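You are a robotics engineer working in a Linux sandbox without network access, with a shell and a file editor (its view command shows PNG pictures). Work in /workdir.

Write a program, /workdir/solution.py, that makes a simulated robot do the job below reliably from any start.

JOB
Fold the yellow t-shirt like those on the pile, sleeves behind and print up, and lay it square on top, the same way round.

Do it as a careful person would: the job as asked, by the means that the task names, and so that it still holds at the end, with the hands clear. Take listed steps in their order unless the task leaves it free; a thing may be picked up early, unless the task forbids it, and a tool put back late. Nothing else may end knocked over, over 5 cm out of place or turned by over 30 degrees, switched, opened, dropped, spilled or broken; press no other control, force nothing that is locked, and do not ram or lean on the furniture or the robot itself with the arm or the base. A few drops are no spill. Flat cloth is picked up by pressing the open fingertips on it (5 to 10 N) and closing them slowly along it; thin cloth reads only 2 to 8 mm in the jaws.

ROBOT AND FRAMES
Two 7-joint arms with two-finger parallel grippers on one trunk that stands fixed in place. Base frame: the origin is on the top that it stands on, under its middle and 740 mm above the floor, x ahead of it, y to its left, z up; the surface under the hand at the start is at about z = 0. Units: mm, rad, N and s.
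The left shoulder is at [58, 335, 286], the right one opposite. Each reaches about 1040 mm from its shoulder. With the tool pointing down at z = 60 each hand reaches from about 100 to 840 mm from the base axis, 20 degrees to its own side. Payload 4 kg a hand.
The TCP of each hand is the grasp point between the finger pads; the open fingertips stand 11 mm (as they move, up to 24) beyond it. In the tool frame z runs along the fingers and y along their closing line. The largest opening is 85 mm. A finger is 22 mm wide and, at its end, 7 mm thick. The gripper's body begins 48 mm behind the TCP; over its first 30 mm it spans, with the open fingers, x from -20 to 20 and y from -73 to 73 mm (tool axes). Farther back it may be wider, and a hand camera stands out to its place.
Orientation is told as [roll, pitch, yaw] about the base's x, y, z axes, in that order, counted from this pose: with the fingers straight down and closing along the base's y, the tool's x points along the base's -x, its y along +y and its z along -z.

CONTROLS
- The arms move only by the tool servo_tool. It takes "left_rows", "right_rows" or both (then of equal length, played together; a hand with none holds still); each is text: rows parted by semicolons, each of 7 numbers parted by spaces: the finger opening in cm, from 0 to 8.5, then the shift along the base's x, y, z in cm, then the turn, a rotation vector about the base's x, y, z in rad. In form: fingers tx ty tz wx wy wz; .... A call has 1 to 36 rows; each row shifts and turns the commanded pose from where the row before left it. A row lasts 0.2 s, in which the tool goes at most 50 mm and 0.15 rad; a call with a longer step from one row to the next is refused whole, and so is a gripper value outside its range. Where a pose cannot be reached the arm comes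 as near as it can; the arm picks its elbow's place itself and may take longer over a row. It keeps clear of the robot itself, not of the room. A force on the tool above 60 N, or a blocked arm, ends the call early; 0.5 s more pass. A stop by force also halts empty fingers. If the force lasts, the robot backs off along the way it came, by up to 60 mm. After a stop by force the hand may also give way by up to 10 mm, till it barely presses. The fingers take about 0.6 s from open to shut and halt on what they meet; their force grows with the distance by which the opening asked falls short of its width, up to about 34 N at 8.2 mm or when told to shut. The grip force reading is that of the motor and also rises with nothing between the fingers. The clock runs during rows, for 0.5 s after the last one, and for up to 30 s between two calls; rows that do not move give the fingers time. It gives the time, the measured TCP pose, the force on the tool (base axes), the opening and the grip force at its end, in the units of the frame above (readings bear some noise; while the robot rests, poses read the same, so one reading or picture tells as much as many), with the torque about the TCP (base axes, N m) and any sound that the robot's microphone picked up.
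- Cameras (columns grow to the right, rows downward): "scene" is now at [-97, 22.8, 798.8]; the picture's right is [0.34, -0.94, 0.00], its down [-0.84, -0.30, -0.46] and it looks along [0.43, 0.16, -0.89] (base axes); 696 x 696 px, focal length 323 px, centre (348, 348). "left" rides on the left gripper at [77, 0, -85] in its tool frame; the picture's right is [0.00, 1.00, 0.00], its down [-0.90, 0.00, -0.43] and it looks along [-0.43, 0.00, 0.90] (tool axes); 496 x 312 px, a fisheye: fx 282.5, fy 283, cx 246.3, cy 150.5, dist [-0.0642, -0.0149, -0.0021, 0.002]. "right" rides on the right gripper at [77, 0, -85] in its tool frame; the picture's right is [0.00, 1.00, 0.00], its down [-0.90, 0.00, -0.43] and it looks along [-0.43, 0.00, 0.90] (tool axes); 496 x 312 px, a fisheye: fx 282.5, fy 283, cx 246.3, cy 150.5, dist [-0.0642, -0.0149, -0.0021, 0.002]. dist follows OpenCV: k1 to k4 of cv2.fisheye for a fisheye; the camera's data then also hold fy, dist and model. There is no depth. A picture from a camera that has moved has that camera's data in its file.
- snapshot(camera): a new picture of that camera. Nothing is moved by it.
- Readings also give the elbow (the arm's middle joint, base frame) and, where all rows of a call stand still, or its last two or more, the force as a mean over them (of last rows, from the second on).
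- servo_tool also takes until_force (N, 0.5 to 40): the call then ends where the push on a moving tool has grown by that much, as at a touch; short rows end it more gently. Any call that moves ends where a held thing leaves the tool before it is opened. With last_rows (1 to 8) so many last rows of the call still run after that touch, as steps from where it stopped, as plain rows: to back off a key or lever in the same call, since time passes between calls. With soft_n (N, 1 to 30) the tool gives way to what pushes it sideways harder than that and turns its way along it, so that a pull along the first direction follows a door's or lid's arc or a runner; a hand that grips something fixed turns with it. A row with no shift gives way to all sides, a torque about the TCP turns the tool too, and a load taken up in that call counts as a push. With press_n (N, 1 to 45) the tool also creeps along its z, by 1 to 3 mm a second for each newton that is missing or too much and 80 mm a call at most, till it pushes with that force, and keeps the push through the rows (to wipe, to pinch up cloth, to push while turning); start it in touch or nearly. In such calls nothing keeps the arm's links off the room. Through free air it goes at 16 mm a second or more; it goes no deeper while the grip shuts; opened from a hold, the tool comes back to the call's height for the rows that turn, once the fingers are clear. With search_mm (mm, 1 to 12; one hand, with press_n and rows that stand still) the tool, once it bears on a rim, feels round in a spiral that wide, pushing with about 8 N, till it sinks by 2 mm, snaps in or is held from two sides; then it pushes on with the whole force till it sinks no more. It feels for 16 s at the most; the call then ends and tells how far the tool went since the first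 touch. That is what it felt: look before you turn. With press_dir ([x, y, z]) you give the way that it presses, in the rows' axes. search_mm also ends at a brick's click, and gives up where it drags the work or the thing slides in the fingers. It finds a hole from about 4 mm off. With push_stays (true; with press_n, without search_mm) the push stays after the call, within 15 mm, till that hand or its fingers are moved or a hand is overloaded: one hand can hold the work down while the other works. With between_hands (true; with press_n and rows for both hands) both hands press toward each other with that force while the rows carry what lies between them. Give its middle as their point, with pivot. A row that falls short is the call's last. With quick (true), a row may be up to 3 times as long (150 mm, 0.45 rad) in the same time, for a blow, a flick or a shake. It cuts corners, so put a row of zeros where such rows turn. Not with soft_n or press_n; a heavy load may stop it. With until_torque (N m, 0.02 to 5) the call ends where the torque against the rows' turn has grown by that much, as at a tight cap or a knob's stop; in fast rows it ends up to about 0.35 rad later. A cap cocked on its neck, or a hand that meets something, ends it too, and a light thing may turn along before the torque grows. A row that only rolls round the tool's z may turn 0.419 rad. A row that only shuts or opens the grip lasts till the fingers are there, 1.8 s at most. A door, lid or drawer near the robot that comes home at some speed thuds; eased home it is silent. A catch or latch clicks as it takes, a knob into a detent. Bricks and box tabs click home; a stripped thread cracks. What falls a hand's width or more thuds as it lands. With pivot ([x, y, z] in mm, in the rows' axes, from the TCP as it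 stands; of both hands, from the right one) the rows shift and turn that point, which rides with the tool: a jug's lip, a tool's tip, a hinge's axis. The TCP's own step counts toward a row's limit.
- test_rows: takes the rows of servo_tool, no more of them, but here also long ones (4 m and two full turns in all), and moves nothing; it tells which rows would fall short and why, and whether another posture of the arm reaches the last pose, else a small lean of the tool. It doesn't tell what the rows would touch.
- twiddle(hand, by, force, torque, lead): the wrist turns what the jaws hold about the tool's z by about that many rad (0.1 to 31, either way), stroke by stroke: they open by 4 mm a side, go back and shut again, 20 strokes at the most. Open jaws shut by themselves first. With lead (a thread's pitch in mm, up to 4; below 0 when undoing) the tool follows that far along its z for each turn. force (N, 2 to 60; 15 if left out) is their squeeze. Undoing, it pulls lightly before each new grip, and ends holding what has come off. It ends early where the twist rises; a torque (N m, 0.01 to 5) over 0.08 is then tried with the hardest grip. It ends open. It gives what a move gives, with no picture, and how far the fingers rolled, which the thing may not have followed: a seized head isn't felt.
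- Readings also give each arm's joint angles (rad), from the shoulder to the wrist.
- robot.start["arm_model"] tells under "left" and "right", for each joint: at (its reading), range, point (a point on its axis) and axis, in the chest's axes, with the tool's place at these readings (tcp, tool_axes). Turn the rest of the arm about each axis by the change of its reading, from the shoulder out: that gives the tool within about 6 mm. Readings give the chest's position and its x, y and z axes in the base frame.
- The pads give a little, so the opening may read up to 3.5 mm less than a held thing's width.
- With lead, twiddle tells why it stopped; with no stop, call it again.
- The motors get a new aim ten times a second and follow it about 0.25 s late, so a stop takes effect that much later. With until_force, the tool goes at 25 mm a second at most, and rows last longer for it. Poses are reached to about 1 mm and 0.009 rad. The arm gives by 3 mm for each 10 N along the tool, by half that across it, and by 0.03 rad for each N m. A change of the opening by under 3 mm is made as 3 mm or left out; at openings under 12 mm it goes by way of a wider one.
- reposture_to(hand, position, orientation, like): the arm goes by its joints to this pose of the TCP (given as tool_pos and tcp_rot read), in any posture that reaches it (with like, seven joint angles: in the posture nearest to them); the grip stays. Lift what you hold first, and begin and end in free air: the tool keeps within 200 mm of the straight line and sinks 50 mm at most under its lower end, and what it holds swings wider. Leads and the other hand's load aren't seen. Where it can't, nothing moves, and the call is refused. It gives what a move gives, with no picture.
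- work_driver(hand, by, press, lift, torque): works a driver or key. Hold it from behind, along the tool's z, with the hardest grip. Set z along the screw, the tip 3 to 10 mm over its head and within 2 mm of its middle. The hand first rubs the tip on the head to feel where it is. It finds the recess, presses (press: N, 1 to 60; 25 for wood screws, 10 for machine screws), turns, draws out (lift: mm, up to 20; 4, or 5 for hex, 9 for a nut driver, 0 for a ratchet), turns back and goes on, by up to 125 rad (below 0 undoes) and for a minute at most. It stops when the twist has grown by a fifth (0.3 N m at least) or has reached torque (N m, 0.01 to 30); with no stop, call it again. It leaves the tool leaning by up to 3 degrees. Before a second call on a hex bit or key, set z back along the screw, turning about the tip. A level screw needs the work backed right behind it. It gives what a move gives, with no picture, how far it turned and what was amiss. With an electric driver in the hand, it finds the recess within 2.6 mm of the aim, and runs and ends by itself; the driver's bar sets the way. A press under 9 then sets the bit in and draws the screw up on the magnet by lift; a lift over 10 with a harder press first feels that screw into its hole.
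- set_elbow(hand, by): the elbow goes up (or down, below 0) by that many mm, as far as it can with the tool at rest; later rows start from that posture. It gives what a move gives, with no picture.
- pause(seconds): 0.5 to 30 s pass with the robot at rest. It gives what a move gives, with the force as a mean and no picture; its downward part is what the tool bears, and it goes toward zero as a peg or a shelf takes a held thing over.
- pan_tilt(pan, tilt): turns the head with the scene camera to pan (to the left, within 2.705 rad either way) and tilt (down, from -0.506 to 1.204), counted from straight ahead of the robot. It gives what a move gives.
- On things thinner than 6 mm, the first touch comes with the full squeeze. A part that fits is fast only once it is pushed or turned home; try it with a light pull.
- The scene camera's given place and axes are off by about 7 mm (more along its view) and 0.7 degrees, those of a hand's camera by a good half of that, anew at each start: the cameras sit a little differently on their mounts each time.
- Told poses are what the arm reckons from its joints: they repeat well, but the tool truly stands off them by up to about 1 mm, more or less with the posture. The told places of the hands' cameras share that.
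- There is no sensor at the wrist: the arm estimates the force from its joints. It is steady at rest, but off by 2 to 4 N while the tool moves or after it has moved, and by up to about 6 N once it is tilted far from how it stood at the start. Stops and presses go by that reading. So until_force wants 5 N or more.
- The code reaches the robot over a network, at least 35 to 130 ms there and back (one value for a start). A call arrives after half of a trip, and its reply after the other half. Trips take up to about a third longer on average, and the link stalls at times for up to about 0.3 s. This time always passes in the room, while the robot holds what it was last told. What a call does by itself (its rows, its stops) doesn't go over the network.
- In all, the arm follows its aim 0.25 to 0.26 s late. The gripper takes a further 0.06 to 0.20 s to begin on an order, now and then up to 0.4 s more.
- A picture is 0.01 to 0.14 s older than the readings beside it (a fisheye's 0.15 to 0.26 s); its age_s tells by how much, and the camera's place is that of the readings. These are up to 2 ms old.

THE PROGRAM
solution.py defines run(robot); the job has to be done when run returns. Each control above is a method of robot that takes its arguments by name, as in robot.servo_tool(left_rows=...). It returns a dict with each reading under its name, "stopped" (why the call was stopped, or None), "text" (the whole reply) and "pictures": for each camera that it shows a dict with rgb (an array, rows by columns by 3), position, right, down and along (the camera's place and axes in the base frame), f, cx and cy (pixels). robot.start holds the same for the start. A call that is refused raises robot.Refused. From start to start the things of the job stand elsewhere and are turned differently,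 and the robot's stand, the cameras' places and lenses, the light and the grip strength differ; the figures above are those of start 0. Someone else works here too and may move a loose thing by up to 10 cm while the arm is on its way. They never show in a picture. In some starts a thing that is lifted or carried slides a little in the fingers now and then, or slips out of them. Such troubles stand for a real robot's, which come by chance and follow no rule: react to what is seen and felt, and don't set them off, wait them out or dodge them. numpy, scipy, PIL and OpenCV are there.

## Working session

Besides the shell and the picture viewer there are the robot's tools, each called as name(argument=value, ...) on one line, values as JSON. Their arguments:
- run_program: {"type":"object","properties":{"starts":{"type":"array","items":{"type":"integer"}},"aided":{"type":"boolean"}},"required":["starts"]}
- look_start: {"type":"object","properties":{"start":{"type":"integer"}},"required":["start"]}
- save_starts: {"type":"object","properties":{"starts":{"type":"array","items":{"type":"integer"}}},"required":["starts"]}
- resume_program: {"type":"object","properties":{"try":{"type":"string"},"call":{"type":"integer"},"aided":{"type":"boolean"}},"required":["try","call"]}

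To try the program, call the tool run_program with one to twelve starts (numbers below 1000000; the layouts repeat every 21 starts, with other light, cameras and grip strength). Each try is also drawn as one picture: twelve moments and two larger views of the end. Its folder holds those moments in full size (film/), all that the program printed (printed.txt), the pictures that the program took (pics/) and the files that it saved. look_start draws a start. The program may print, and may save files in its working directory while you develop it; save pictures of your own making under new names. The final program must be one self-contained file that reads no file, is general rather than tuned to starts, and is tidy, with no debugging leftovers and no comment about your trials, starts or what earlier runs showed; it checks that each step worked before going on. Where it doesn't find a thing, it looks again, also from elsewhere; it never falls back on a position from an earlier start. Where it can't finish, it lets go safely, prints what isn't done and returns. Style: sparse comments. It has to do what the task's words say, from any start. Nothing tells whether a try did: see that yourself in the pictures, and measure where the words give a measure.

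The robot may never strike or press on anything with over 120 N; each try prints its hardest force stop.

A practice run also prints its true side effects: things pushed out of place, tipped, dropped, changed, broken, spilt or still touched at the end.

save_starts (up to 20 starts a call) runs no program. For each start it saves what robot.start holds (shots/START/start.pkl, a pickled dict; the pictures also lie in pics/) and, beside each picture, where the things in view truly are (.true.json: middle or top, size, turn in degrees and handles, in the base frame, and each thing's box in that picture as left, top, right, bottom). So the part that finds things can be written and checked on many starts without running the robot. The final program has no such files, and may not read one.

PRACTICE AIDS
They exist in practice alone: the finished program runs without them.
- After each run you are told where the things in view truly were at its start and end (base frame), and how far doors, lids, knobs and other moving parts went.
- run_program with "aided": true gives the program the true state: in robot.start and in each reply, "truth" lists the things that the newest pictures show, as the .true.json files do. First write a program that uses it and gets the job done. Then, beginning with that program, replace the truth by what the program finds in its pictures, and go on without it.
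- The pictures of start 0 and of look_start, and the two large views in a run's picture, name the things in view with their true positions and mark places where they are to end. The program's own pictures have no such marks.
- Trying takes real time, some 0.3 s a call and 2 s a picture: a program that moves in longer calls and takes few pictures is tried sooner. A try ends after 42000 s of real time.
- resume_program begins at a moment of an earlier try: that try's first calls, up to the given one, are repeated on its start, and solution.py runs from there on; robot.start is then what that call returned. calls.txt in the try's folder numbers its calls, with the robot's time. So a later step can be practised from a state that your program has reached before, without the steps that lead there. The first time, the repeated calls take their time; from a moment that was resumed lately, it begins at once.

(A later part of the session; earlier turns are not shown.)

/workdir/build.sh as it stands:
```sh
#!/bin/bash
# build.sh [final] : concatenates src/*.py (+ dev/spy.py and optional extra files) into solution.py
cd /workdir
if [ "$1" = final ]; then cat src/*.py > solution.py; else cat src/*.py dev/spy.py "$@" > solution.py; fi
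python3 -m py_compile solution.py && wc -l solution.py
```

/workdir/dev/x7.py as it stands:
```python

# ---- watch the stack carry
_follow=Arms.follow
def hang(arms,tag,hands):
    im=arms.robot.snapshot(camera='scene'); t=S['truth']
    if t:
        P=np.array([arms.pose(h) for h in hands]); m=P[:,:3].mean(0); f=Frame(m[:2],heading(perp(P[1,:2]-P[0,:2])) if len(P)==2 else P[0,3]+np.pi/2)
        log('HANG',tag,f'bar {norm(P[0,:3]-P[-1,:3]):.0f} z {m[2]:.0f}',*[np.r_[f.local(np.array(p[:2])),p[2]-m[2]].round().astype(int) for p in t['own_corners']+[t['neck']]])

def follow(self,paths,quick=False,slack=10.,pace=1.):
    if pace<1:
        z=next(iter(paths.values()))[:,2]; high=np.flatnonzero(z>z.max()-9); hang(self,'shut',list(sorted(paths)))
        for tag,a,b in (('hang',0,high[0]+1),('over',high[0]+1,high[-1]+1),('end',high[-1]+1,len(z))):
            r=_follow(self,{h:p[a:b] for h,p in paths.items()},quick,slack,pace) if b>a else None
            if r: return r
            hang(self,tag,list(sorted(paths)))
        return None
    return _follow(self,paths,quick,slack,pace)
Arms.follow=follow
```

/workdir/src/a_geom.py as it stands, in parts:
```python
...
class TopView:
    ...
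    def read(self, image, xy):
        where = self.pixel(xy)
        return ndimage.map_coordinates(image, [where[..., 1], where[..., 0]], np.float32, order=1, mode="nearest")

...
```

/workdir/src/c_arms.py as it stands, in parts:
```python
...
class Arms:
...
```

```bash
cd /workdir && python3 - <<'EOF'
s=open('dev/x7.py').read()
s=s[:s.index('def follow')]+'''def follow(self,paths,quick=False,slack=10.,pace=1.):
    if pace<1 and S.get('hung')!=S['k']: S['hung']=S['k']; hang(self,'shut',list(sorted(paths)))
    r=_follow(self,paths,quick,slack,pace)
    if pace<1 and not r: hang(self,'leg',list(sorted(paths)))
    return r
Arms.follow=follow
'''
open('dev/x7.py','w').write(s)
EOF
./build.sh dev/x7.py; python3 -c "print([(n,n%21) for n in range(231,252)])"
```

```text
1875 solution.py
[(231, 0), (232, 1), (233, 2), (234, 3), (235, 4), (236, 5), (237, 6), (238, 7), (239, 8), (240, 9), (241, 10), (242, 11), (243, 12), (244, 13), (245, 14), (246, 15), (247, 16), (248, 17), (249, 18), (250, 19), (251, 20)]
```

run_program(starts=[231,232,234,235,236,237,239,241,243,245,247,250], aided=true)

```text
start 231: the program ran to its end; ended at 763 s after 412 calls; force stops 0; side effects: none; picture: runs/025_start231/film.png
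truly, at the start (base frame, mm): yellow souvenir t-shirt middle [248.0, 100.0, 26.0], its own corners (two of the hem, then the upper outer ends) [[232.0, 111.0, 1.0], [252.0, 47.0, 1.0], [264.0, 7.0, 5.0], [201.0, 187.0, 1.0]], the middle of its top edge [221.0, -12.0, 1.0], 24% lying open; folded yellow t-shirt middle [257.0, 441.0, 31.0], turned 99.0 degrees; folded yellow t-shirt middle [255.0, 444.0, 10.0], turned 96.0 degrees
truly, at the end (base frame, mm): yellow souvenir t-shirt middle [323.0, -144.0, 8.0], its own corners (two of the hem, then the upper outer ends) [[186.0, 57.0, 2.0], [72.0, -154.0, 5.0], [380.0, -212.0, 6.0], [518.0, -55.0, 3.0]], the middle of its top edge [437.0, -295.0, 11.0], 69% lying open; folded yellow t-shirt middle [257.0, 441.0, 31.0], turned 99.0 degrees; folded yellow t-shirt middle [255.0, 444.0, 10.0], turned 96.0 degrees
The shirt is not folded and on the pile: dev time limit

start 232: the program ran to its end; ended at 727 s after 341 calls; force stops 0; side effects: none; picture: runs/025_start232/film.png
truly, at the start (base frame, mm): yellow souvenir t-shirt middle [273.0, 201.0, 26.0], its own corners (two of the hem, then the upper outer ends) [[288.0, 189.0, 1.0], [271.0, 254.0, 1.0], [259.0, 294.0, 5.0], [317.0, 112.0, 1.0]], the middle of its top edge [303.0, 312.0, 1.0], 23% lying open; folded yellow t-shirt middle [255.0, -113.0, 31.0], turned -118.0 degrees; folded yellow t-shirt middle [248.0, -115.0, 10.0], turned -121.0 degrees; cord bracelet bundle middle [570.0, -110.0, 17.0], turned -84.0 degrees
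truly, at the end (base frame, mm): yellow souvenir t-shirt middle [334.0, 195.0, 7.0], its own corners (two of the hem, then the upper outer ends) [[593.0, 211.0, 2.0], [465.0, -19.0, 6.0], [145.0, 119.0, 5.0], [308.0, 365.0, 1.0]], the middle of its top edge [176.0, 301.0, 23.0], 83% lying open; cord bracelet bundle middle [570.0, -270.0, 17.0], turned -98.0 degrees; cord bracelet bundle middle [570.0, -110.0, 17.0], turned -84.0 degrees; folded yellow t-shirt middle [255.0, -113.0, 31.0], turned -118.0 degrees; folded yellow t-shirt middle [248.0, -115.0, 10.0], turned -121.0 degrees
The shirt is not folded and on the pile: dev time limit

start 234: the program ran to its end; ended at 627 s after 294 calls; force stops 0; side effects: none; picture: runs/025_start234/film.png
truly, at the start (base frame, mm): yellow souvenir t-shirt middle [179.0, -190.0, 26.0], its own corners (two of the hem, then the upper outer ends) [[195.0, -181.0, 1.0], [129.0, -171.0, 1.0], [88.0, -165.0, 5.0], [278.0, -186.0, 1.0]], the middle of its top edge [90.0, -118.0, 1.0], 24% lying open; folded yellow t-shirt middle [412.0, -424.0, 31.0], turned -18.0 degrees; folded yellow t-shirt middle [422.0, -430.0, 10.0], turned -21.0 degrees; cord bracelet bundle middle [693.0, -169.0, 17.0], turned -39.0 degrees
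truly, at the end (base frame, mm): yellow souvenir t-shirt middle [321.0, -10.0, 7.0], its own corners (two of the hem, then the upper outer ends) [[96.0, -118.0, 7.0], [354.0, -250.0, 10.0], [501.0, 9.0, 37.0], [184.0, 190.0, 17.0]], the middle of its top edge [337.0, -12.0, 9.0], 70% lying open; folded yellow t-shirt middle [412.0, -424.0, 31.0], turned -18.0 degrees; folded yellow t-shirt middle [422.0, -430.0, 10.0], turned -21.0 degrees
The shirt is not folded and on the pile: dev time limit

start 235: the program ran to its end; ended at 872 s after 683 calls; force stops 0; side effects: none; picture: runs/025_start235/film.png
truly, at the start (base frame, mm): yellow souvenir t-shirt middle [229.0, 63.0, 26.0], its own corners (two of the hem, then the upper outer ends) [[248.0, 59.0, 1.0], [206.0, 111.0, 1.0], [180.0, 144.0, 5.0], [305.0, -1.0, 1.0]], the middle of its top edge [213.0, 177.0, 1.0], 24% lying open; cord bracelet bundle middle [570.0, -310.0, 17.0], turned -84.0 degrees; folded yellow t-shirt middle [258.0, -252.0, 31.0], turned -88.0 degrees; folded yellow t-shirt middle [257.0, -260.0, 10.0], turned -91.0 degrees; cord bracelet bundle middle [570.0, -470.0, 17.0], turned -98.0 degrees
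truly, at the end (base frame, mm): yellow souvenir t-shirt middle [336.0, 107.0, 4.0], its own corners (two of the hem, then the upper outer ends) [[382.0, 377.0, 9.0], [605.0, 159.0, 12.0], [392.0, -120.0, 5.0], [127.0, 145.0, 1.0]], the middle of its top edge [198.0, -35.0, 2.0], 97% lying open; cord bracelet bundle middle [570.0, -470.0, 17.0], turned -98.0 degrees; cord bracelet bundle middle [570.0, -310.0, 17.0], turned -84.0 degrees; folded yellow t-shirt middle [258.0, -252.0, 31.0], turned -88.0 degrees; folded yellow t-shirt middle [257.0, -260.0, 10.0], turned -91.0 degrees
The shirt is not folded and on the pile: dev time limit

start 236: the program ran to its end; ended at 757 s after 330 calls; force stops 0; side effects: none; picture: runs/025_start236/film.png
truly, at the start (base frame, mm): yellow souvenir t-shirt middle [182.0, -29.0, 26.0], its own corners (two of the hem, then the upper outer ends) [[166.0, -20.0, 1.0], [190.0, -82.0, 1.0], [206.0, -121.0, 5.0], [129.0, 54.0, 1.0]], the middle of its top edge [164.0, -143.0, 1.0], 24% lying open; folded yellow t-shirt middle [302.0, 247.0, 31.0], turned 99.0 degrees; folded yellow t-shirt middle [300.0, 249.0, 10.0], turned 97.0 degrees
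truly, at the end (base frame, mm): yellow souvenir t-shirt middle [280.0, -173.0, 3.0], its own corners (two of the hem, then the upper outer ends) [[19.0, -194.0, 9.0], [154.0, 71.0, 11.0], [484.0, -23.0, -17.0], [314.0, -396.0, 14.0]], the middle of its top edge [453.0, -272.0, 2.0], 96% lying open; folded yellow t-shirt middle [302.0, 247.0, 31.0], turned 99.0 degrees; folded yellow t-shirt middle [300.0, 249.0, 10.0], turned 97.0 degrees
The shirt is not folded and on the pile: dev time limit

start 237: the program ran to its end; ended at 852 s after 392 calls; force stops 0; side effects: none; picture: runs/025_start237/film.png
truly, at the start (base frame, mm): yellow souvenir t-shirt middle [186.0, -58.0, 26.0], its own corners (two of the hem, then the upper outer ends) [[169.0, -50.0, 1.0], [201.0, -109.0, 1.0], [221.0, -146.0, 5.0], [123.0, 18.0, 1.0]], the middle of its top edge [182.0, -173.0, 1.0], 24% lying open; folded yellow t-shirt middle [277.0, 283.0, 31.0], turned 111.0 degrees; folded yellow t-shirt middle [275.0, 290.0, 10.0], turned 109.0 degrees
truly, at the end (base frame, mm): yellow souvenir t-shirt middle [293.0, -257.0, 12.0], its own corners (two of the hem, then the upper outer ends) [[229.0, -77.0, 2.0], [265.0, -154.0, 19.0], [370.0, -473.0, 1.0], [229.0, -114.0, 12.0]], the middle of its top edge [358.0, -327.0, 12.0], 46% lying open; folded yellow t-shirt middle [277.0, 283.0, 31.0], turned 111.0 degrees; folded yellow t-shirt middle [275.0, 290.0, 10.0], turned 109.0 degrees
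The shirt is not folded and on the pile: dev time limit

start 239: the program ran to its end; ended at 975 s after 427 calls; force stops 0; side effects: none; picture: runs/025_start239/film.png
truly, at the start (base frame, mm): yellow souvenir t-shirt middle [226.0, -253.0, 26.0], its own corners (two of the hem, then the upper outer ends) [[242.0, -263.0, 1.0], [219.0, -200.0, 1.0], [204.0, -161.0, 5.0], [278.0, -337.0, 1.0]], the middle of its top edge [246.0, -140.0, 1.0], 24% lying open; cord bracelet bundle middle [520.0, -560.0, 17.0], turned -84.0 degrees; folded yellow t-shirt middle [71.0, -543.0, 31.0], turned -106.0 degrees; cord bracelet bundle middle [520.0, -720.0, 17.0], turned -98.0 degrees; folded yellow t-shirt middle [67.0, -551.0, 10.0], turned -109.0 degrees
truly, at the end (base frame, mm): yellow souvenir t-shirt middle [373.0, 40.0, 7.0], its own corners (two of the hem, then the upper outer ends) [[411.0, 260.0, 16.0], [522.0, 222.0, 7.0], [462.0, -99.0, 1.0], [319.0, -86.0, 12.0]], the middle of its top edge [285.0, -139.0, 7.0], 67% lying open; cord bracelet bundle middle [520.0, -560.0, 17.0], turned -84.0 degrees; cord bracelet bundle middle [520.0, -720.0, 17.0], turned -98.0 degrees; folded yellow t-shirt middle [71.0, -543.0, 31.0], turned -106.0 degrees; folded yellow t-shirt middle [67.0, -551.0, 10.0], turned -109.0 degrees
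The shirt is not folded and on the pile: dev time limit

start 241: the program ran to its end; ended at 919 s after 619 calls; force stops 0; side effects: none; picture: runs/025_start241/film.png
truly, at the start (base frame, mm): yellow souvenir t-shirt middle [235.0, 62.0, 26.0], its own corners (two of the hem, then the upper outer ends) [[252.0, 53.0, 1.0], [226.0, 115.0, 1.0], [209.0, 153.0, 5.0], [291.0, -19.0, 1.0]], the middle of its top edge [250.0, 176.0, 1.0], 24% lying open; folded yellow t-shirt middle [261.0, -272.0, 31.0], turned -96.0 degrees; cord bracelet bundle middle [570.0, -310.0, 17.0], turned -84.0 degrees; folded yellow t-shirt middle [259.0, -286.0, 10.0], turned -99.0 degrees
truly, at the end (base frame, mm): yellow souvenir t-shirt middle [243.0, -276.0, 54.0], its own corners (two of the hem, then the upper outer ends) [[334.0, -240.0, 44.0], [315.0, -358.0, 48.0], [303.0, -272.0, 48.0], [284.0, -297.0, 56.0]], the middle of its top edge [349.0, -300.0, 43.0], 27% lying open; cord bracelet bundle middle [570.0, -470.0, 17.0], turned -98.0 degrees; cord bracelet bundle middle [570.0, -310.0, 17.0], turned -84.0 degrees; folded yellow t-shirt middle [261.0, -273.0, 31.0], turned -96.0 degrees; folded yellow t-shirt middle [259.0, -286.0, 10.0], turned -99.0 degrees

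start 243: the program ran to its end; ended at 699 s after 330 calls; force stops 0; side effects: none; picture: runs/025_start243/film.png
truly, at the start (base frame, mm): yellow souvenir t-shirt middle [139.0, 125.0, 26.0], its own corners (two of the hem, then the upper outer ends) [[121.0, 131.0, 1.0], [157.0, 74.0, 1.0], [180.0, 39.0, 5.0], [71.0, 196.0, 1.0]], the middle of its top edge [143.0, 10.0, 1.0], 24% lying open; folded yellow t-shirt middle [305.0, 405.0, 31.0], turned 89.0 degrees; folded yellow t-shirt middle [307.0, 415.0, 10.0], turned 86.0 degrees
truly, at the end (base frame, mm): yellow souvenir t-shirt middle [301.0, -25.0, 6.0], its own corners (two of the hem, then the upper outer ends) [[498.0, 155.0, 10.0], [236.0, 224.0, 4.0], [145.0, -82.0, 1.0], [403.0, -195.0, 20.0]], the middle of its top edge [266.0, -216.0, 2.0], 86% lying open; folded yellow t-shirt middle [305.0, 405.0, 31.0], turned 89.0 degrees; folded yellow t-shirt middle [307.0, 415.0, 10.0], turned 86.0 degrees
The shirt is not folded and on the pile: dev time limit

start 245: the program ran to its end; ended at 678 s after 305 calls; force stops 0; side effects: none; picture: runs/025_start245/film.png
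truly, at the start (base frame, mm): yellow souvenir t-shirt middle [255.0, 95.0, 26.0], its own corners (two of the hem, then the upper outer ends) [[240.0, 107.0, 1.0], [252.0, 41.0, 1.0], [260.0, 0.0, 5.0], [218.0, 186.0, 1.0]], the middle of its top edge [215.0, -13.0, 1.0], 24% lying open; folded yellow t-shirt middle [296.0, 380.0, 31.0], turned 75.0 degrees; folded yellow t-shirt middle [300.0, 388.0, 10.0], turned 72.0 degrees
truly, at the end (base frame, mm): yellow souvenir t-shirt middle [270.0, -158.0, 6.0], its own corners (two of the hem, then the upper outer ends) [[139.0, 59.0, 13.0], [445.0, 30.0, 2.0], [466.0, -310.0, 27.0], [28.0, -205.0, 11.0]], the middle of its top edge [282.0, -166.0, 6.0], 73% lying open; folded yellow t-shirt middle [296.0, 380.0, 31.0], turned 75.0 degrees; folded yellow t-shirt middle [300.0, 388.0, 10.0], turned 72.0 degrees
The shirt is not folded and on the pile: dev time limit

start 247: the program ran to its end; ended at 711 s after 321 calls; force stops 0; side effects: none; picture: runs/025_start247/film.png
truly, at the start (base frame, mm): yellow souvenir t-shirt middle [228.0, 211.0, 26.0], its own corners (two of the hem, then the upper outer ends) [[242.0, 198.0, 1.0], [233.0, 264.0, 1.0], [227.0, 306.0, 5.0], [260.0, 118.0, 1.0]], the middle of its top edge [273.0, 317.0, 1.0], 24% lying open; cord bracelet bundle middle [520.0, -160.0, 17.0], turned -84.0 degrees
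truly, at the end (base frame, mm): yellow souvenir t-shirt middle [341.0, 176.0, 8.0], its own corners (two of the hem, then the upper outer ends) [[99.0, 73.0, 16.0], [358.0, -64.0, 2.0], [472.0, 211.0, 1.0], [199.0, 357.0, 8.0]], the middle of its top edge [406.0, 280.0, 2.0], 74% lying open; cord bracelet bundle middle [520.0, -320.0, 17.0], turned -98.0 degrees; cord bracelet bundle middle [520.0, -160.0, 17.0], turned -84.0 degrees; folded yellow t-shirt middle [177.0, -148.0, 31.0], turned -88.0 degrees; folded yellow t-shirt middle [176.0, -156.0, 10.0], turned -91.0 degrees
The shirt is not folded and on the pile: dev time limit

start 250: the program ran to its end; ended at 416 s after 240 calls; force stops 0; side effects: none; picture: runs/025_start250/film.png
truly, at the start (base frame, mm): yellow souvenir t-shirt middle [283.0, -197.0, 26.0], its own corners (two of the hem, then the upper outer ends) [[300.0, -204.0, 1.0], [268.0, -146.0, 1.0], [247.0, -109.0, 5.0], [347.0, -272.0, 1.0]], the middle of its top edge [285.0, -82.0, 1.0], 24% lying open; folded yellow t-shirt middle [242.0, -519.0, 31.0], turned -117.0 degrees; folded yellow t-shirt middle [235.0, -521.0, 10.0], turned -119.0 degrees; cord bracelet bundle middle [570.0, -510.0, 17.0], turned -84.0 degrees; cord bracelet bundle middle [570.0, -670.0, 17.0], turned -98.0 degrees
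truly, at the end (base frame, mm): yellow souvenir t-shirt middle [230.0, -516.0, 54.0], its own corners (two of the hem, then the upper outer ends) [[331.0, -506.0, 49.0], [247.0, -625.0, 44.0], [275.0, -560.0, 52.0], [274.0, -474.0, 54.0]], the middle of its top edge [327.0, -560.0, 43.0], 29% lying open; folded yellow t-shirt middle [242.0, -519.0, 31.0], turned -117.0 degrees; folded yellow t-shirt middle [235.0, -521.0, 10.0], turned -119.0 degrees; cord bracelet bundle middle [570.0, -510.0, 17.0], turned -84.0 degrees; cord bracelet bundle middle [570.0, -670.0, 17.0], turned -98.0 degrees
```

```bash
cd /workdir; python3 dev/sum.py 025 900; grep -h RESULT runs/025_*/log.txt | cut -c1-260
```

```text
231 #02t0 #03T5 #04H5 #05[18/44]|F4 #06F2 #07G3 #08S9  R:09_end fault 1.79 Ot3 #10T4 #11T1 #12H1 #13H2 #14[19/44]|F4 #15F1 #16<the sides did not fold to the pile>#17T4 ee#18T0 e<dev time limit> t 762.5 real 6622
232 #02t0 #03T0 #04T1 #05H6 #06H9 #07T4 eee<the pinch came up empty>#08H2 #09T1 #10t5 #11T1 #12H5 #13[inf/43]H10 #14[27/51]|F10 #15F2 #16Gx <the hands cannot get at the shirt>#17T12 e#18H12 #19H2 <dev time limit> t 724.4 real 6774
234 #02t0 #03T2 #04H9 #05[31/41]|F4 e#06F5 #07G8 #08S12  R:09_end fault 1.36 Ot8 #10T1 #11T3 e#12t1 #13T1 e{[229](left hand): the held thing left the tool; the commanded}<stopped in row 4 (left hand): the >#14t1 #15t4 #16T2 #17T6 <dev time limit> t 626.5 real 6573
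235 #02t0 #03T3 #04T1 #05H1 ee#06H5 e#07[inf/39]H7 e#08[inf/47]H6 #09[inf/55]H9 #10[inf/63]H4 #11[inf/71]H6 #12[inf/79]H6 #13[inf/87]H7 #14[inf/95]H4 #15[inf/103]H4 #16[inf/111]H5 #17[inf/119]H5 #18[inf/127]H4 <dev time limit> t 869.8 real 6763
236 #02t0 #03T5 e#04H4 #05[27/48]|F2 e#06F1 #07G9 #08S8  R:09_end fault 1.22 P R:10_end fault 1.11 Ot0 #11T3 e#12H2 e#13H9 e#14T2 e#15H2 #16H8 <dev time limit> t 753.4 real 6826
237 #02t0 #03T4 #04T2 #05H2 #06H8 #07[36/53]|F3 #08F12 #09<the sides did not fold to the pile>#10T11 ee#11T2 #12T2 e#13T14 #14Hx H7 #15Hx H46 #16t0 ee{[338](right hand): the held thing left the tool; the commande}<stopped in row 4 (right hand): the>#17H7 #18H3 #19t0 e<dev time limit> t 850.1 real 6642
239 #02t4 #03T1 #04H12 #05[13/29]|F3 #06F1 #07G3 #08S0  R:09_end fault 2.48 Ot2 #10T1 #11Hx H11 #12H7 #13T1 #14H6 #15H11 e#16H1 #17[10/29]|F2 #18<a side did not fold straight><dev time limit> t 974.6 real 6684
241 #02t0 #03T1 #04T1 #05H1 #06H4 #07[30/39]|F0 #08F2 #09G4 #10Sx <the hands cannot get at the shirt>#11t0 e#12t0 #13T1 #14T5 e#15H8 #16[inf/39]H0 #17[inf/47]H3 #18[19/55]|F1 #19F0 #20G4 #21S10  R:22_end fault 0.86 P R:23_end fault 0.91  t 917.1 real 7269
243 #02t6 #03T3 #04T6 #05H2 #06H10 #07[17/36]|F4 #08F1 {[163](right hand): the held thing left the tool; the commande}<stopped in row 4 (right hand): the>#09t0 #10T0 eee<the pinch came up empty>#11T0 e#12T4 #13H1 #14H6 #15t0 #16t0 e#17T2 #18H0 <dev time limit> t 699.1 real 6585
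245 #02t0 #03T1 #04H5 #05H9 #06[19/36]|F2 #07F1 #08G6 #09S4  R:10_end fault 0.91 P{[199](left hand): the held thing left the tool; the commanded} R:11_end fault 1.10 Ot1 #12T1 e#13T0 e#14T4 #15T5 <dev time limit> t 676.6 real 6532
247 #02t0 #03T0 #04T3 e#05H2 #06H26 #07[30/65]|F1 #08F2 #09G4 #10S15  R:11_end fault 0.97 P R:12_end fault 1.03 Ot0 #13t1 ee#14T2 #15T9 <dev time limit> t 701.8 real 6523
250 #03t0 #04T4 #05H3 #06[15/29]|F0 e#07F0 #08G3 #09S7  R:10_end fault 1.02 P R:11_end fault 0.97  t 414.9 real 3455
== RESULT 09_end fault 1.79 [-8.8  5.8] -3.7 box [[-109, 82], [92, 94], [71, -102], [-85, -113]] own [[39, 58], [-33, 55], [33, 39], [-6, 58]] neck [-22, 112] top 79.0
== RESULT 09_end fault 1.36 [-13.2  -4.9] -7.1 box [[-121, 69], [71, 86], [85, -112], [-79, -127]] own [[25, 51], [-86, 64], [-71, 15], [35, 0]] neck [-30, 82] top 77.0
== RESULT 09_end fault 1.22 [1.2 8.2] -1.6 box [[-108, 89], [115, 84], [86, -115], [-91, -112]] own [[29, 63], [-63, 47], [15, 48], [76, 53]] neck [1, 105] top 81.0
== RESULT 10_end fault 1.11 [0.2 9.1] -1.4 box [[-108, 90], [118, 82], [94, -109], [-90, -110]] own [[28, 64], [-65, 47], [16, 49], [77, 54]] neck [1, 104] top 76.0
== RESULT 09_end fault 2.48 [3.4 0.5] -16.0 box [[45, 105], [73, -100], [-82, -108], [-83, 79]] own [[-20, 70], [-29, 74], [-35, 6], [36, 34]] neck [-23, 76] top 94.0
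== RESULT 22_end fault 0.86 [-4.3  1.7] -2.2 box [[79, 87], [81, -109], [-68, -125], [-106, 80]] own [[41, 64], [-80, 61], [7, 39], [-26, 25]] neck [-19, 87] top 80.0
== RESULT 23_end fault 0.91 [-3.   0.9] -7.6 box [[81, 88], [83, -108], [-69, -123], [-105, 80]] own [[40, 69], [-79, 63], [5, 42], [-21, 25]] neck [-18, 90] top 74.0
== RESULT 10_end fault 0.91 [-15.3 -14.1] 1.1 box [[76, 77], [73, -118], [-74, -123], [-102, 77]] own [[58, 62], [-72, 76], [43, 23], [32, 4]] neck [-9, 85] top 81.0
== RESULT 11_end fault 1.10 [-14.3 -14.7] -1.2 box [[99, 56], [73, -119], [-75, -123], [-97, 86]] own [[57, 66], [-76, 80], [45, 25], [32, 5]] neck [-13, 86] top 75.0
== RESULT 11_end fault 0.97 [ -5.8 -15. ] -3.3 box [[-105, 58], [89, 73], [77, -124], [-78, -126]] own [[32, 43], [-50, 61], [38, 8], [-21, 12]] neck [-10, 73] top 77.0
== RESULT 12_end fault 1.03 [ -5.3 -14.1] -1.8 box [[-103, 59], [93, 72], [77, -125], [-81, -122]] own [[37, 45], [-49, 65], [39, 8], [-20, 11]] neck [-7, 76] top 77.0
== RESULT 10_end fault 1.02 [-5.6 -1.6] -0.8 box [[87, 84], [81, -113], [-81, -109], [-104, 81]] own [[54, 67], [-93, 49], [-23, 49], [54, 9]] neck [3, 88] top 80.0
== RESULT 11_end fault 0.97 [-7.1 -0.8] -0.2 box [[88, 84], [81, -112], [-84, -108], [-103, 84]] own [[52, 73], [-92, 53], [-22, 48], [55, 8]] neck [2, 94] top 74.0
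```

```bash
cd /workdir && python3 dev/show.py -1.3 4 runs/025_start231/09_end.pkl runs/025_start234/09_end.pkl runs/025_start236/10_end.pkl runs/025_start239/09_end.pkl runs/025_start241/23_end.pkl runs/025_start245/11_end.pkl runs/025_start247/12_end.pkl runs/025_start250/11_end.pkl; grep -v '^  \[.*t=' runs/025_start235/log.txt | cut -c1-260 | head -90
```

```text
  [2] repos left q3 0.39 -> 0.01 
PILE [ 256.8 -256. ] 3.0 match 0.62 r 90.0 off [ 3.9 37.4] -1.0
ROOM [603.8  28.6 562.5 623.3] [0 1 0 0] shift [ -7.5 -25.    0. ] home [381.9 550.2] [ 402.3 -517. ] cpu 1.8
  [13] test: right hand would fall short: rows (row 27: the arm would meet the robot's body; short by 14.0 mm and 0.122 rad; no clear posture reaches the last pose from here; it does with the tool turned by [-0.017, 0.524, 0.07] rad about the base axes)
  [14] test: right hand would fall short: rows (row 27: the arm would meet the robot's body; short by 13.0 mm and 0.122 rad; no clear posture reaches the last pose from here; it does with the tool turned by [-0.349, 0.349, 0.192] rad about the base axes)
  [15] test: right hand would fall short: rows (row 27: the arm would meet the robot's body; short by 13.0 mm and 0.122 rad; no clear posture reaches the last pose from here; it does with the tool turned by [-0.017, 0.524, 0.07] rad about the base axes)
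  [16] test: right hand would fall short: rows (row 27: the arm would meet the robot's body; short by 11.0 mm and 0.0 rad; no clear posture reaches the last pose from here; it does with the tool turned by [0.017, 0.506, 0.14] rad about the base axes)
  [17] test: right hand would fall short: row 28 (row 28: the arm would meet the robot's body; short by 78.0 mm and 0.122 rad; no clear posture reaches the last pose from here; it does with the tool turned by [-0.209, 0.454, 0.122] rad about the base axes)
  [18] test: right hand would fall short: rows (row 27: the arm would meet the robot's body; short by 14.0 mm and 0.122 rad; no clear posture reaches the last pose from here; it does with the tool turned by [-0.017, 0.524, 0.07] rad about the base axes)
  [19] test: right hand would fall short: rows (row 27: the arm would meet the robot's body; short by 14.0 mm and 0.122 rad; no clear posture reaches the last pose from here; it does with the tool turned by [0.0, 0.506, 0.14] rad about the base axes)
  [20] test: right hand would fall short: row 28 (row 28: the arm would meet the robot's body; short by 46.0 mm and 0.087 rad; no clear posture reaches the last pose from here; it does with the tool turned by [-0.105, 0.227, 0.052] rad about the base axes)
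  [21] test: right hand would fall short: rows (row 27: the arm would meet the robot's body; short by 15.0 mm and 0.122 rad; no clear posture reaches the last pose from here; it does with the tool turned by [-0.175, 0.471, 0.157] rad about the base axes)
  [22] test: right hand would fall short: rows (row 27: the arm would meet the robot's body; short by 13.0 mm and 0.122 rad; no clear posture reaches the last pose from here; it does with the tool turned by [-0.017, 0.524, 0.07] rad about the base axes)
  [23] test: right hand would fall short: rows (row 27: the arm would meet the robot's body; short by 14.0 mm and 0.122 rad; no clear posture reaches the last pose from here; it does with the tool turned by [-0.017, 0.524, 0.07] rad about the base axes)
  [24] test: right hand would fall short: rows (row 27: the arm would meet the robot's body; short by 13.0 mm and 0.122 rad; no clear posture reaches the last pose from here; it does with the tool turned by [-0.017, 0.524, 0.07] rad about the base axes)
  [25] test: right hand would fall short: rows (row 27: the arm would meet the robot's body; short by 5.0 mm and 0.052 rad; no clear posture reaches the last pose from here; it does with the tool turned by [0.087, 0.244, 0.017] rad about the base axes)
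  [26] test: right hand would fall short: rows (row 27: the arm would meet the robot's body; short by 13.0 mm and 0.122 rad; no clear posture reaches the last pose from here; it does with the tool turned by [-0.349, 0.349, 0.192] rad about the base axes)
  [27] test: right hand would fall short: rows (row 27: the arm would meet the robot's body; short by 10.0 mm and 0.0 rad; no clear posture reaches the last pose from here; it does with the tool turned by [-0.017, 0.524, 0.017] rad about the base axes)
  [28] test: right hand would fall short: rows (row 27: the arm would meet the robot's body; short by 13.0 mm and 0.122 rad; no clear posture reaches the last pose from here; it does with the tool turned by [-0.017, 0.524, 0.07] rad about the base axes)
  [29] test: right hand would fall short: row 28 (row 28: the arm would meet the robot's body; short by 81.0 mm and 0.279 rad; no clear posture reaches the last pose from here; it does with the tool turned by [0.0, 0.506, 0.14] rad about the base axes)
SPOT inf/999 [396. 288.] @-121 place 2 10 x!!!!!!!!!!!!!!!!! cpu 9
  [31] test: right hand would fall short: rows (row 25: the arm would meet the robot's body; short by 14.0 mm and 0.122 rad; no clear posture reaches the last pose from here; it does with the tool turned by [-0.017, 0.524, 0.07] rad about the base axes)
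  [32] test: right hand would fall short: rows (row 25: the arm would meet the robot's body; short by 13.0 mm and 0.122 rad; no clear posture reaches the last pose from here; it does with the tool turned by [-0.017, 0.524, 0.07] rad about the base axes)
  [33] test: right hand would fall short: rows (row 25: the arm would meet the robot's body; short by 14.0 mm and 0.122 rad; no clear posture reaches the last pose from here; it does with the tool turned by [-0.017, 0.524, 0.07] rad about the base axes)
  [34] test: right hand would fall short: rows (row 25: the arm would meet the robot's body; short by 11.0 mm and 0.105 rad; no clear posture reaches the last pose from here; it does with the tool turned by [-0.017, 0.524, 0.017] rad about the base axes)
  [35] test: right hand would fall short: rows (row 25: the arm would meet the robot's body; short by 4.0 mm and 0.035 rad; no clear posture reaches the last pose from here; it does with the tool turned by [-0.209, 0.454, 0.175] rad about the base axes)
  [36] test: right hand would fall short: rows (row 25: the arm would meet the robot's body; short by 13.0 mm and 0.122 rad; no clear posture reaches the last pose from here; it does with the tool turned by [-0.349, 0.349, 0.192] rad about the base axes)
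  [37] test: right hand would fall short: row 26 (row 26: the arm would meet the robot's body; short by 54.0 mm and 0.122 rad; no clear posture reaches the last pose from here; it does with the tool turned by [0.07, 0.244, 0.0] rad about the base axes)
  [38] test: right hand would fall short: rows (row 25: the arm would meet the robot's body; short by 13.0 mm and 0.122 rad; no clear posture reaches the last pose from here; it does with the tool turned by [-0.017, 0.524, 0.07] rad about the base axes)
  [39] test: right hand would fall short: rows (row 25: the arm would meet the robot's body; short by 13.0 mm and 0.122 rad; no clear posture reaches the last pose from here; it does with the tool turned by [-0.017, 0.524, 0.017] rad about the base axes)
SPOT 17/999 [500. 265.] @-136 place 1 5 10!!!!!!!!! 0 0 cpu 9
  [44] test: right hand would fall short: rows (row 28: the arm would meet the robot's body; short by 14.0 mm and 0.122 rad; no clear posture reaches the last pose from here; it does with the tool turned by [-0.017, 0.524, 0.07] rad about the base axes)
  [45] test: right hand would fall short: rows (row 28: the arm would meet the robot's body; short by 14.0 mm and 0.122 rad; no clear posture reaches the last pose from here; it does with the tool turned by [-0.017, 0.524, 0.07] rad about the base axes)
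  [46] test: right hand would fall short: rows (row 28: the arm would meet the robot's body; short by 14.0 mm and 0.122 rad; no clear posture reaches the last pose from here; it does with the tool turned by [0.0, 0.506, 0.14] rad about the base axes)
  [47] test: right hand would fall short: rows (row 28: the arm would meet the robot's body; short by 14.0 mm and 0.122 rad; no clear posture reaches the last pose from here; it does with the tool turned by [0.017, 0.489, 0.192] rad about the base axes)
  [48] test: right hand would fall short: rows (row 28: the arm would meet the robot's body; short by 14.0 mm and 0.122 rad; no clear posture reaches the last pose from here; it does with the tool turned by [-0.349, 0.349, 0.192] rad about the base axes)
  [49] test: right hand would fall short: rows (row 28: the arm would meet the robot's body; short by 14.0 mm and 0.122 rad; no clear posture reaches the last pose from here; it does with the tool turned by [-0.017, 0.524, 0.07] rad about the base axes)
  [50] test: right hand would fall short: rows (row 28: the arm would meet the robot's body; short by 14.0 mm and 0.122 rad; no clear posture reaches the last pose from here; it does with the tool turned by [-0.017, 0.524, 0.07] rad about the base axes)
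  [51] test: right hand would fall short: row 29 (row 29: the arm would meet the robot's body; short by 79.0 mm and 0.122 rad; no clear posture reaches the last pose from here; it does with the tool turned by [-0.209, 0.454, 0.122] rad about the base axes)
  [52] test: right hand would fall short: rows (row 28: the arm would meet the robot's body; short by 6.0 mm and 0.052 rad; no clear posture reaches the last pose from here; it does with the tool turned by [0.087, 0.244, 0.017] rad about the base axes)
  [53] test: right hand would fall short: rows (row 28: the arm would meet the robot's body; short by 14.0 mm and 0.122 rad; no clear posture reaches the last pose from here; it does with the tool turned by [-0.349, 0.349, 0.192] rad about the base axes)
  [54] test: right hand would fall short: row 29 (row 29: the arm would meet the robot's body; short by 37.0 mm and 0.087 rad; no clear posture reaches the last pose from here; it does with the tool turned by [-0.105, 0.227, 0.052] rad about the base axes)
  [55] test: right hand would fall short: rows (row 28: the arm would meet the robot's body; short by 14.0 mm and 0.122 rad; no clear posture reaches the last pose from here; it does with the tool turned by [0.0, 0.506, 0.14] rad about the base axes)
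  [56] test: right hand would fall short: rows (row 28: the arm would meet the robot's body; short by 15.0 mm and 0.122 rad; no clear posture reaches the last pose from here)
  [57] test: right hand would fall short: row 29 (row 29: the arm would meet the robot's body; short by 81.0 mm and 0.157 rad; no clear posture reaches the last pose from here; it does with the tool turned by [0.175, 0.489, 0.105] rad about the base axes)
SPOT inf/32 [331. 370.] @-106 place 3 12 x!!!!!!!!!!!!!! cpu 8
  [59] test: right hand would fall short: rows (row 26: the arm would meet the robot's body; short by 13.0 mm and 0.122 rad; no clear posture reaches the last pose from here; it does with the tool turned by [-0.017, 0.524, 0.07] rad about the base axes)
  [60] test: right hand would fall short: rows (row 26: the arm would meet the robot's body; short by 14.0 mm and 0.122 rad; no clear posture reaches the last pose from here; it does with the tool turned by [-0.017, 0.524, 0.07] rad about the base axes)
  [61] test: right hand would fall short: rows (row 26: the arm would meet the robot's body; short by 10.0 mm and 0.087 rad; no clear posture reaches the last pose from here; it does with the tool turned by [-0.349, 0.349, 0.192] rad about the base axes)
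  [62] test: right hand would fall short: rows (row 26: the arm would meet the robot's body; short by 14.0 mm and 0.122 rad; no clear posture reaches the last pose from here; it does with the tool turned by [-0.017, 0.524, 0.07] rad about the base axes)
  [63] test: right hand would fall short: rows (row 26: the arm would meet the robot's body; short by 12.0 mm and 0.105 rad; no clear posture reaches the last pose from here; it does with the tool turned by [-0.017, 0.524, 0.017] rad about the base axes)
  [64] test: right hand would fall short: rows (row 26: the arm would meet the robot's body; short by 13.0 mm and 0.122 rad; no clear posture reaches the last pose from here; it does with the tool turned by [-0.175, 0.471, 0.157] rad about the base axes)
  [65] test: right hand would fall short: rows (row 26: the arm would meet the robot's body; short by 13.0 mm and 0.122 rad; no clear posture reaches the last pose from here; it does with the tool turned by [-0.017, 0.524, 0.07] rad about the base axes)
  [66] test: right hand would fall short: rows (row 26: the arm would meet the robot's body; short by 10.0 mm and 0.087 rad; no clear posture reaches the last pose from here; it does with the tool turned by [-0.349, 0.349, 0.192] rad about the base axes)
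  [67] test: right hand would fall short: row 27 (row 27: the arm would meet the robot's body; short by 52.0 mm and 0.122 rad; no clear posture reaches the last pose from here; it does with the tool turned by [-0.105, 0.227, 0.052] rad about the base axes)
  [68] test: right hand would fall short: rows (row 26: the arm would meet the robot's body; short by 8.0 mm and 0.07 rad; no clear posture reaches the last pose from here; it does with the tool turned by [-0.349, 0.349, 0.192] rad about the base axes)
  [69] test: right hand would fall short: rows (row 26: the arm would meet the robot's body; short by 13.0 mm and 0.122 rad; no clear posture reaches the last pose from here; it does with the tool turned by [-0.017, 0.524, 0.07] rad about the base axes)
SPOT inf/32 [565. 176.] @-166 place 1 5 x!!!!!!!!!!! cpu 7
  [71] test: right hand would fall short: rows (row 28: the arm would meet the robot's body; short by 14.0 mm and 0.122 rad; no clear posture reaches the last pose from here; it does with the tool turned by [-0.349, 0.349, 0.192] rad about the base axes)
  [72] test: right hand would fall short: rows (row 28: the arm would meet the robot's body; short by 13.0 mm and 0.122 rad; no clear posture reaches the last pose from here; it does with the tool turned by [-0.017, 0.524, 0.07] rad about the base axes)
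  [73] test: right hand would fall short: rows (row 28: the arm would meet the robot's body; short by 13.0 mm and 0.122 rad; no clear posture reaches the last pose from here; it does with the tool turned by [0.017, 0.489, 0.192] rad about the base axes)
  [74] test: right hand would fall short: rows (row 28: the arm would meet the robot's body; short by 14.0 mm and 0.122 rad; no clear posture reaches the last pose from here; it does with the tool turned by [-0.017, 0.524, 0.07] rad about the base axes)
  [75] test: right hand would fall short: row 29 (row 29: the arm would meet the robot's body; short by 79.0 mm and 0.105 rad; no clear posture reaches the last pose from here; it does with the tool turned by [-0.209, 0.454, 0.122] rad about the base axes)
  [76] test: right hand would fall short: rows (row 28: the arm would meet the robot's body; short by 14.0 mm and 0.122 rad; no clear posture reaches the last pose from here; it does with the tool turned by [-0.017, 0.524, 0.07] rad about the base axes)
  [77] test: right hand would fall short: rows (row 28: the arm would meet the robot's body; short by 15.0 mm and 0.122 rad; no clear posture reaches the last pose from here; it does with the tool turned by [-0.175, 0.471, 0.157] rad about the base axes)
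  [78] test: right hand would fall short: rows (row 28: the arm would meet the robot's body; short by 13.0 mm and 0.122 rad; no clear posture reaches the last pose from here; it does with the tool turned by [-0.017, 0.524, 0.07] rad about the base axes)
  [79] test: right hand would fall short: row 29 (row 29: the arm would meet the robot's body; short by 54.0 mm and 0.087 rad; no clear posture reaches the last pose from here; it does with the tool turned by [-0.105, 0.227, 0.052] rad about the base axes)
  [80] test: right hand would fall short: rows (row 28: the arm would meet the robot's body; short by 14.0 mm and 0.122 rad; no clear posture reaches the last pose from here; it does with the tool turned by [-0.017, 0.524, 0.07] rad about the base axes)
  [81] test: right hand would fall short: rows (row 28: the arm would meet the robot's body; short by 8.0 mm and 0.07 rad; no clear posture reaches the last pose from here; it does with the tool turned by [-0.349, 0.349, 0.192] rad about the base axes)
  [82] test: right hand would fall short: rows (row 28: the arm would meet the robot's body; short by 14.0 mm and 0.122 rad; no clear posture reaches the last pose from here; it does with the tool turned by [0.017, 0.489, 0.192] rad about the base axes)
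  [83] test: right hand would fall short: rows (row 28: the arm would meet the robot's body; short by 13.0 mm and 0.122 rad; no clear posture reaches the last pose from here; it does with the tool turned by [-0.017, 0.524, 0.07] rad about the base axes)
  [84] test: right hand would fall short: rows (row 28: the arm would meet the robot's body; short by 13.0 mm and 0.122 rad; no clear posture reaches the last pose from here; it does with the tool turned by [0.0, 0.506, 0.14] rad about the base axes)
  [85] test: right hand would fall short: rows (row 28: the arm would meet the robot's body; short by 5.0 mm and 0.052 rad; no clear posture reaches the last pose from here; it does with the tool turned by [0.087, 0.244, 0.017] rad about the base axes)
  [86] test: right hand would fall short: rows (row 28: the arm would meet the robot's body; short by 14.0 mm and 0.122 rad; no clear posture reaches the last pose from here; it does with the tool turned by [0.0, 0.506, 0.14] rad about the base axes)
  [87] test: right hand would fall short: rows (row 28: the arm would meet the robot's body; short by 13.0 mm and 0.122 rad; no clear posture reaches the last pose from here; it does with the tool turned by [-0.349, 0.349, 0.192] rad about the base axes)
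SPOT inf/32 [456. 368.] @-121 place 1 16 x!!!!!!!!!!!!!!!!! cpu 9
  [88] test: right hand would fall short: rows (row 17: the arm would meet the robot's body; short by 6.0 mm and 0.035 rad; no clear posture reaches the last pose from here; it does with the tool turned by [0.192, 0.175, 0.07] rad about the base axes)
  [90] test: right hand would fall short: rows (row 29: the arm would meet the robot's body; short by 11.0 mm and 0.0 rad; no clear posture reaches the last pose from here; it does with the tool turned by [0.035, 0.454, 0.262] rad about the base axes)
  [91] test: right hand would fall short: rows (row 29: the arm would meet the robot's body; short by 14.0 mm and 0.122 rad; no clear posture reaches the last pose from here; it does with the tool turned by [0.0, 0.506, 0.14] rad about the base axes)
  [92] test: right hand would fall short: rows (row 29: the arm would meet the robot's body; short by 16.0 mm and 0.0 rad; no clear posture reaches the last pose from here; it does with the tool turned by [0.017, 0.489, 0.192] rad about the base axes)
  [93] test: right hand would fall short: rows (row 29: the arm would meet the robot's body; short by 14.0 mm and 0.122 rad; no clear posture reaches the last pose from here; it does with the tool turned by [-0.017, 0.524, 0.07] rad about the base axes)
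  [94] test: right hand would fall short: rows (row 29: the arm would meet the robot's body; short by 13.0 mm and 0.122 rad; no clear posture reaches the last pose from here; it does with the tool turned by [-0.017, 0.524, 0.07] rad about the base axes)
  [95] test: right hand would fall short: rows (row 29: the arm would meet the robot's body; short by 14.0 mm and 0.122 rad; no clear posture reaches the last pose from here; it does with the tool turned by [0.017, 0.489, 0.192] rad about the base axes)
  [96] test: right hand would fall short: rows (row 29: the arm would meet the robot's body; short by 16.0 mm and 0.0 rad; no clear posture reaches the last pose from here; it does with the tool turned by [0.017, 0.489, 0.192] rad about the base axes)
  [97] test: right hand would fall short: rows (row 29: the arm would meet the robot's body; short by 16.0 mm and 0.0 rad; no clear posture reaches the last pose from here; it does with the tool turned by [0.0, 0.506, 0.14] rad about the base axes)
  [98] test: right hand would fall short: rows (row 29: the arm would meet the robot's body; short by 7.0 mm and 0.07 rad; no clear posture reaches the last pose from here; it does with the tool turned by [0.157, 0.506, -0.017] rad about the base axes)
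  [99] test: right hand would fall short: rows (row 28: the arm would meet the robot's body; short by 3.0 mm and 0.0 rad; no clear posture reaches the last pose from here)
SPOT inf/32 [460. -23.] @134 place 2 7! x!!!!!!!!!! cpu 11
  [101] test: right hand would fall short: rows (row 27: the arm would meet the robot's body; short by 14.0 mm and 0.122 rad; no clear posture reaches the last pose from here; it does with the tool turned by [-0.017, 0.524, 0.07] rad about the base axes)
  [102] test: right hand would fall short: rows (row 27: the arm would meet the robot's body; short by 16.0 mm and 0.0 rad; no clear posture reaches the last pose from here; it does with the tool turned by [0.017, 0.489, 0.192] rad about the base axes)
```

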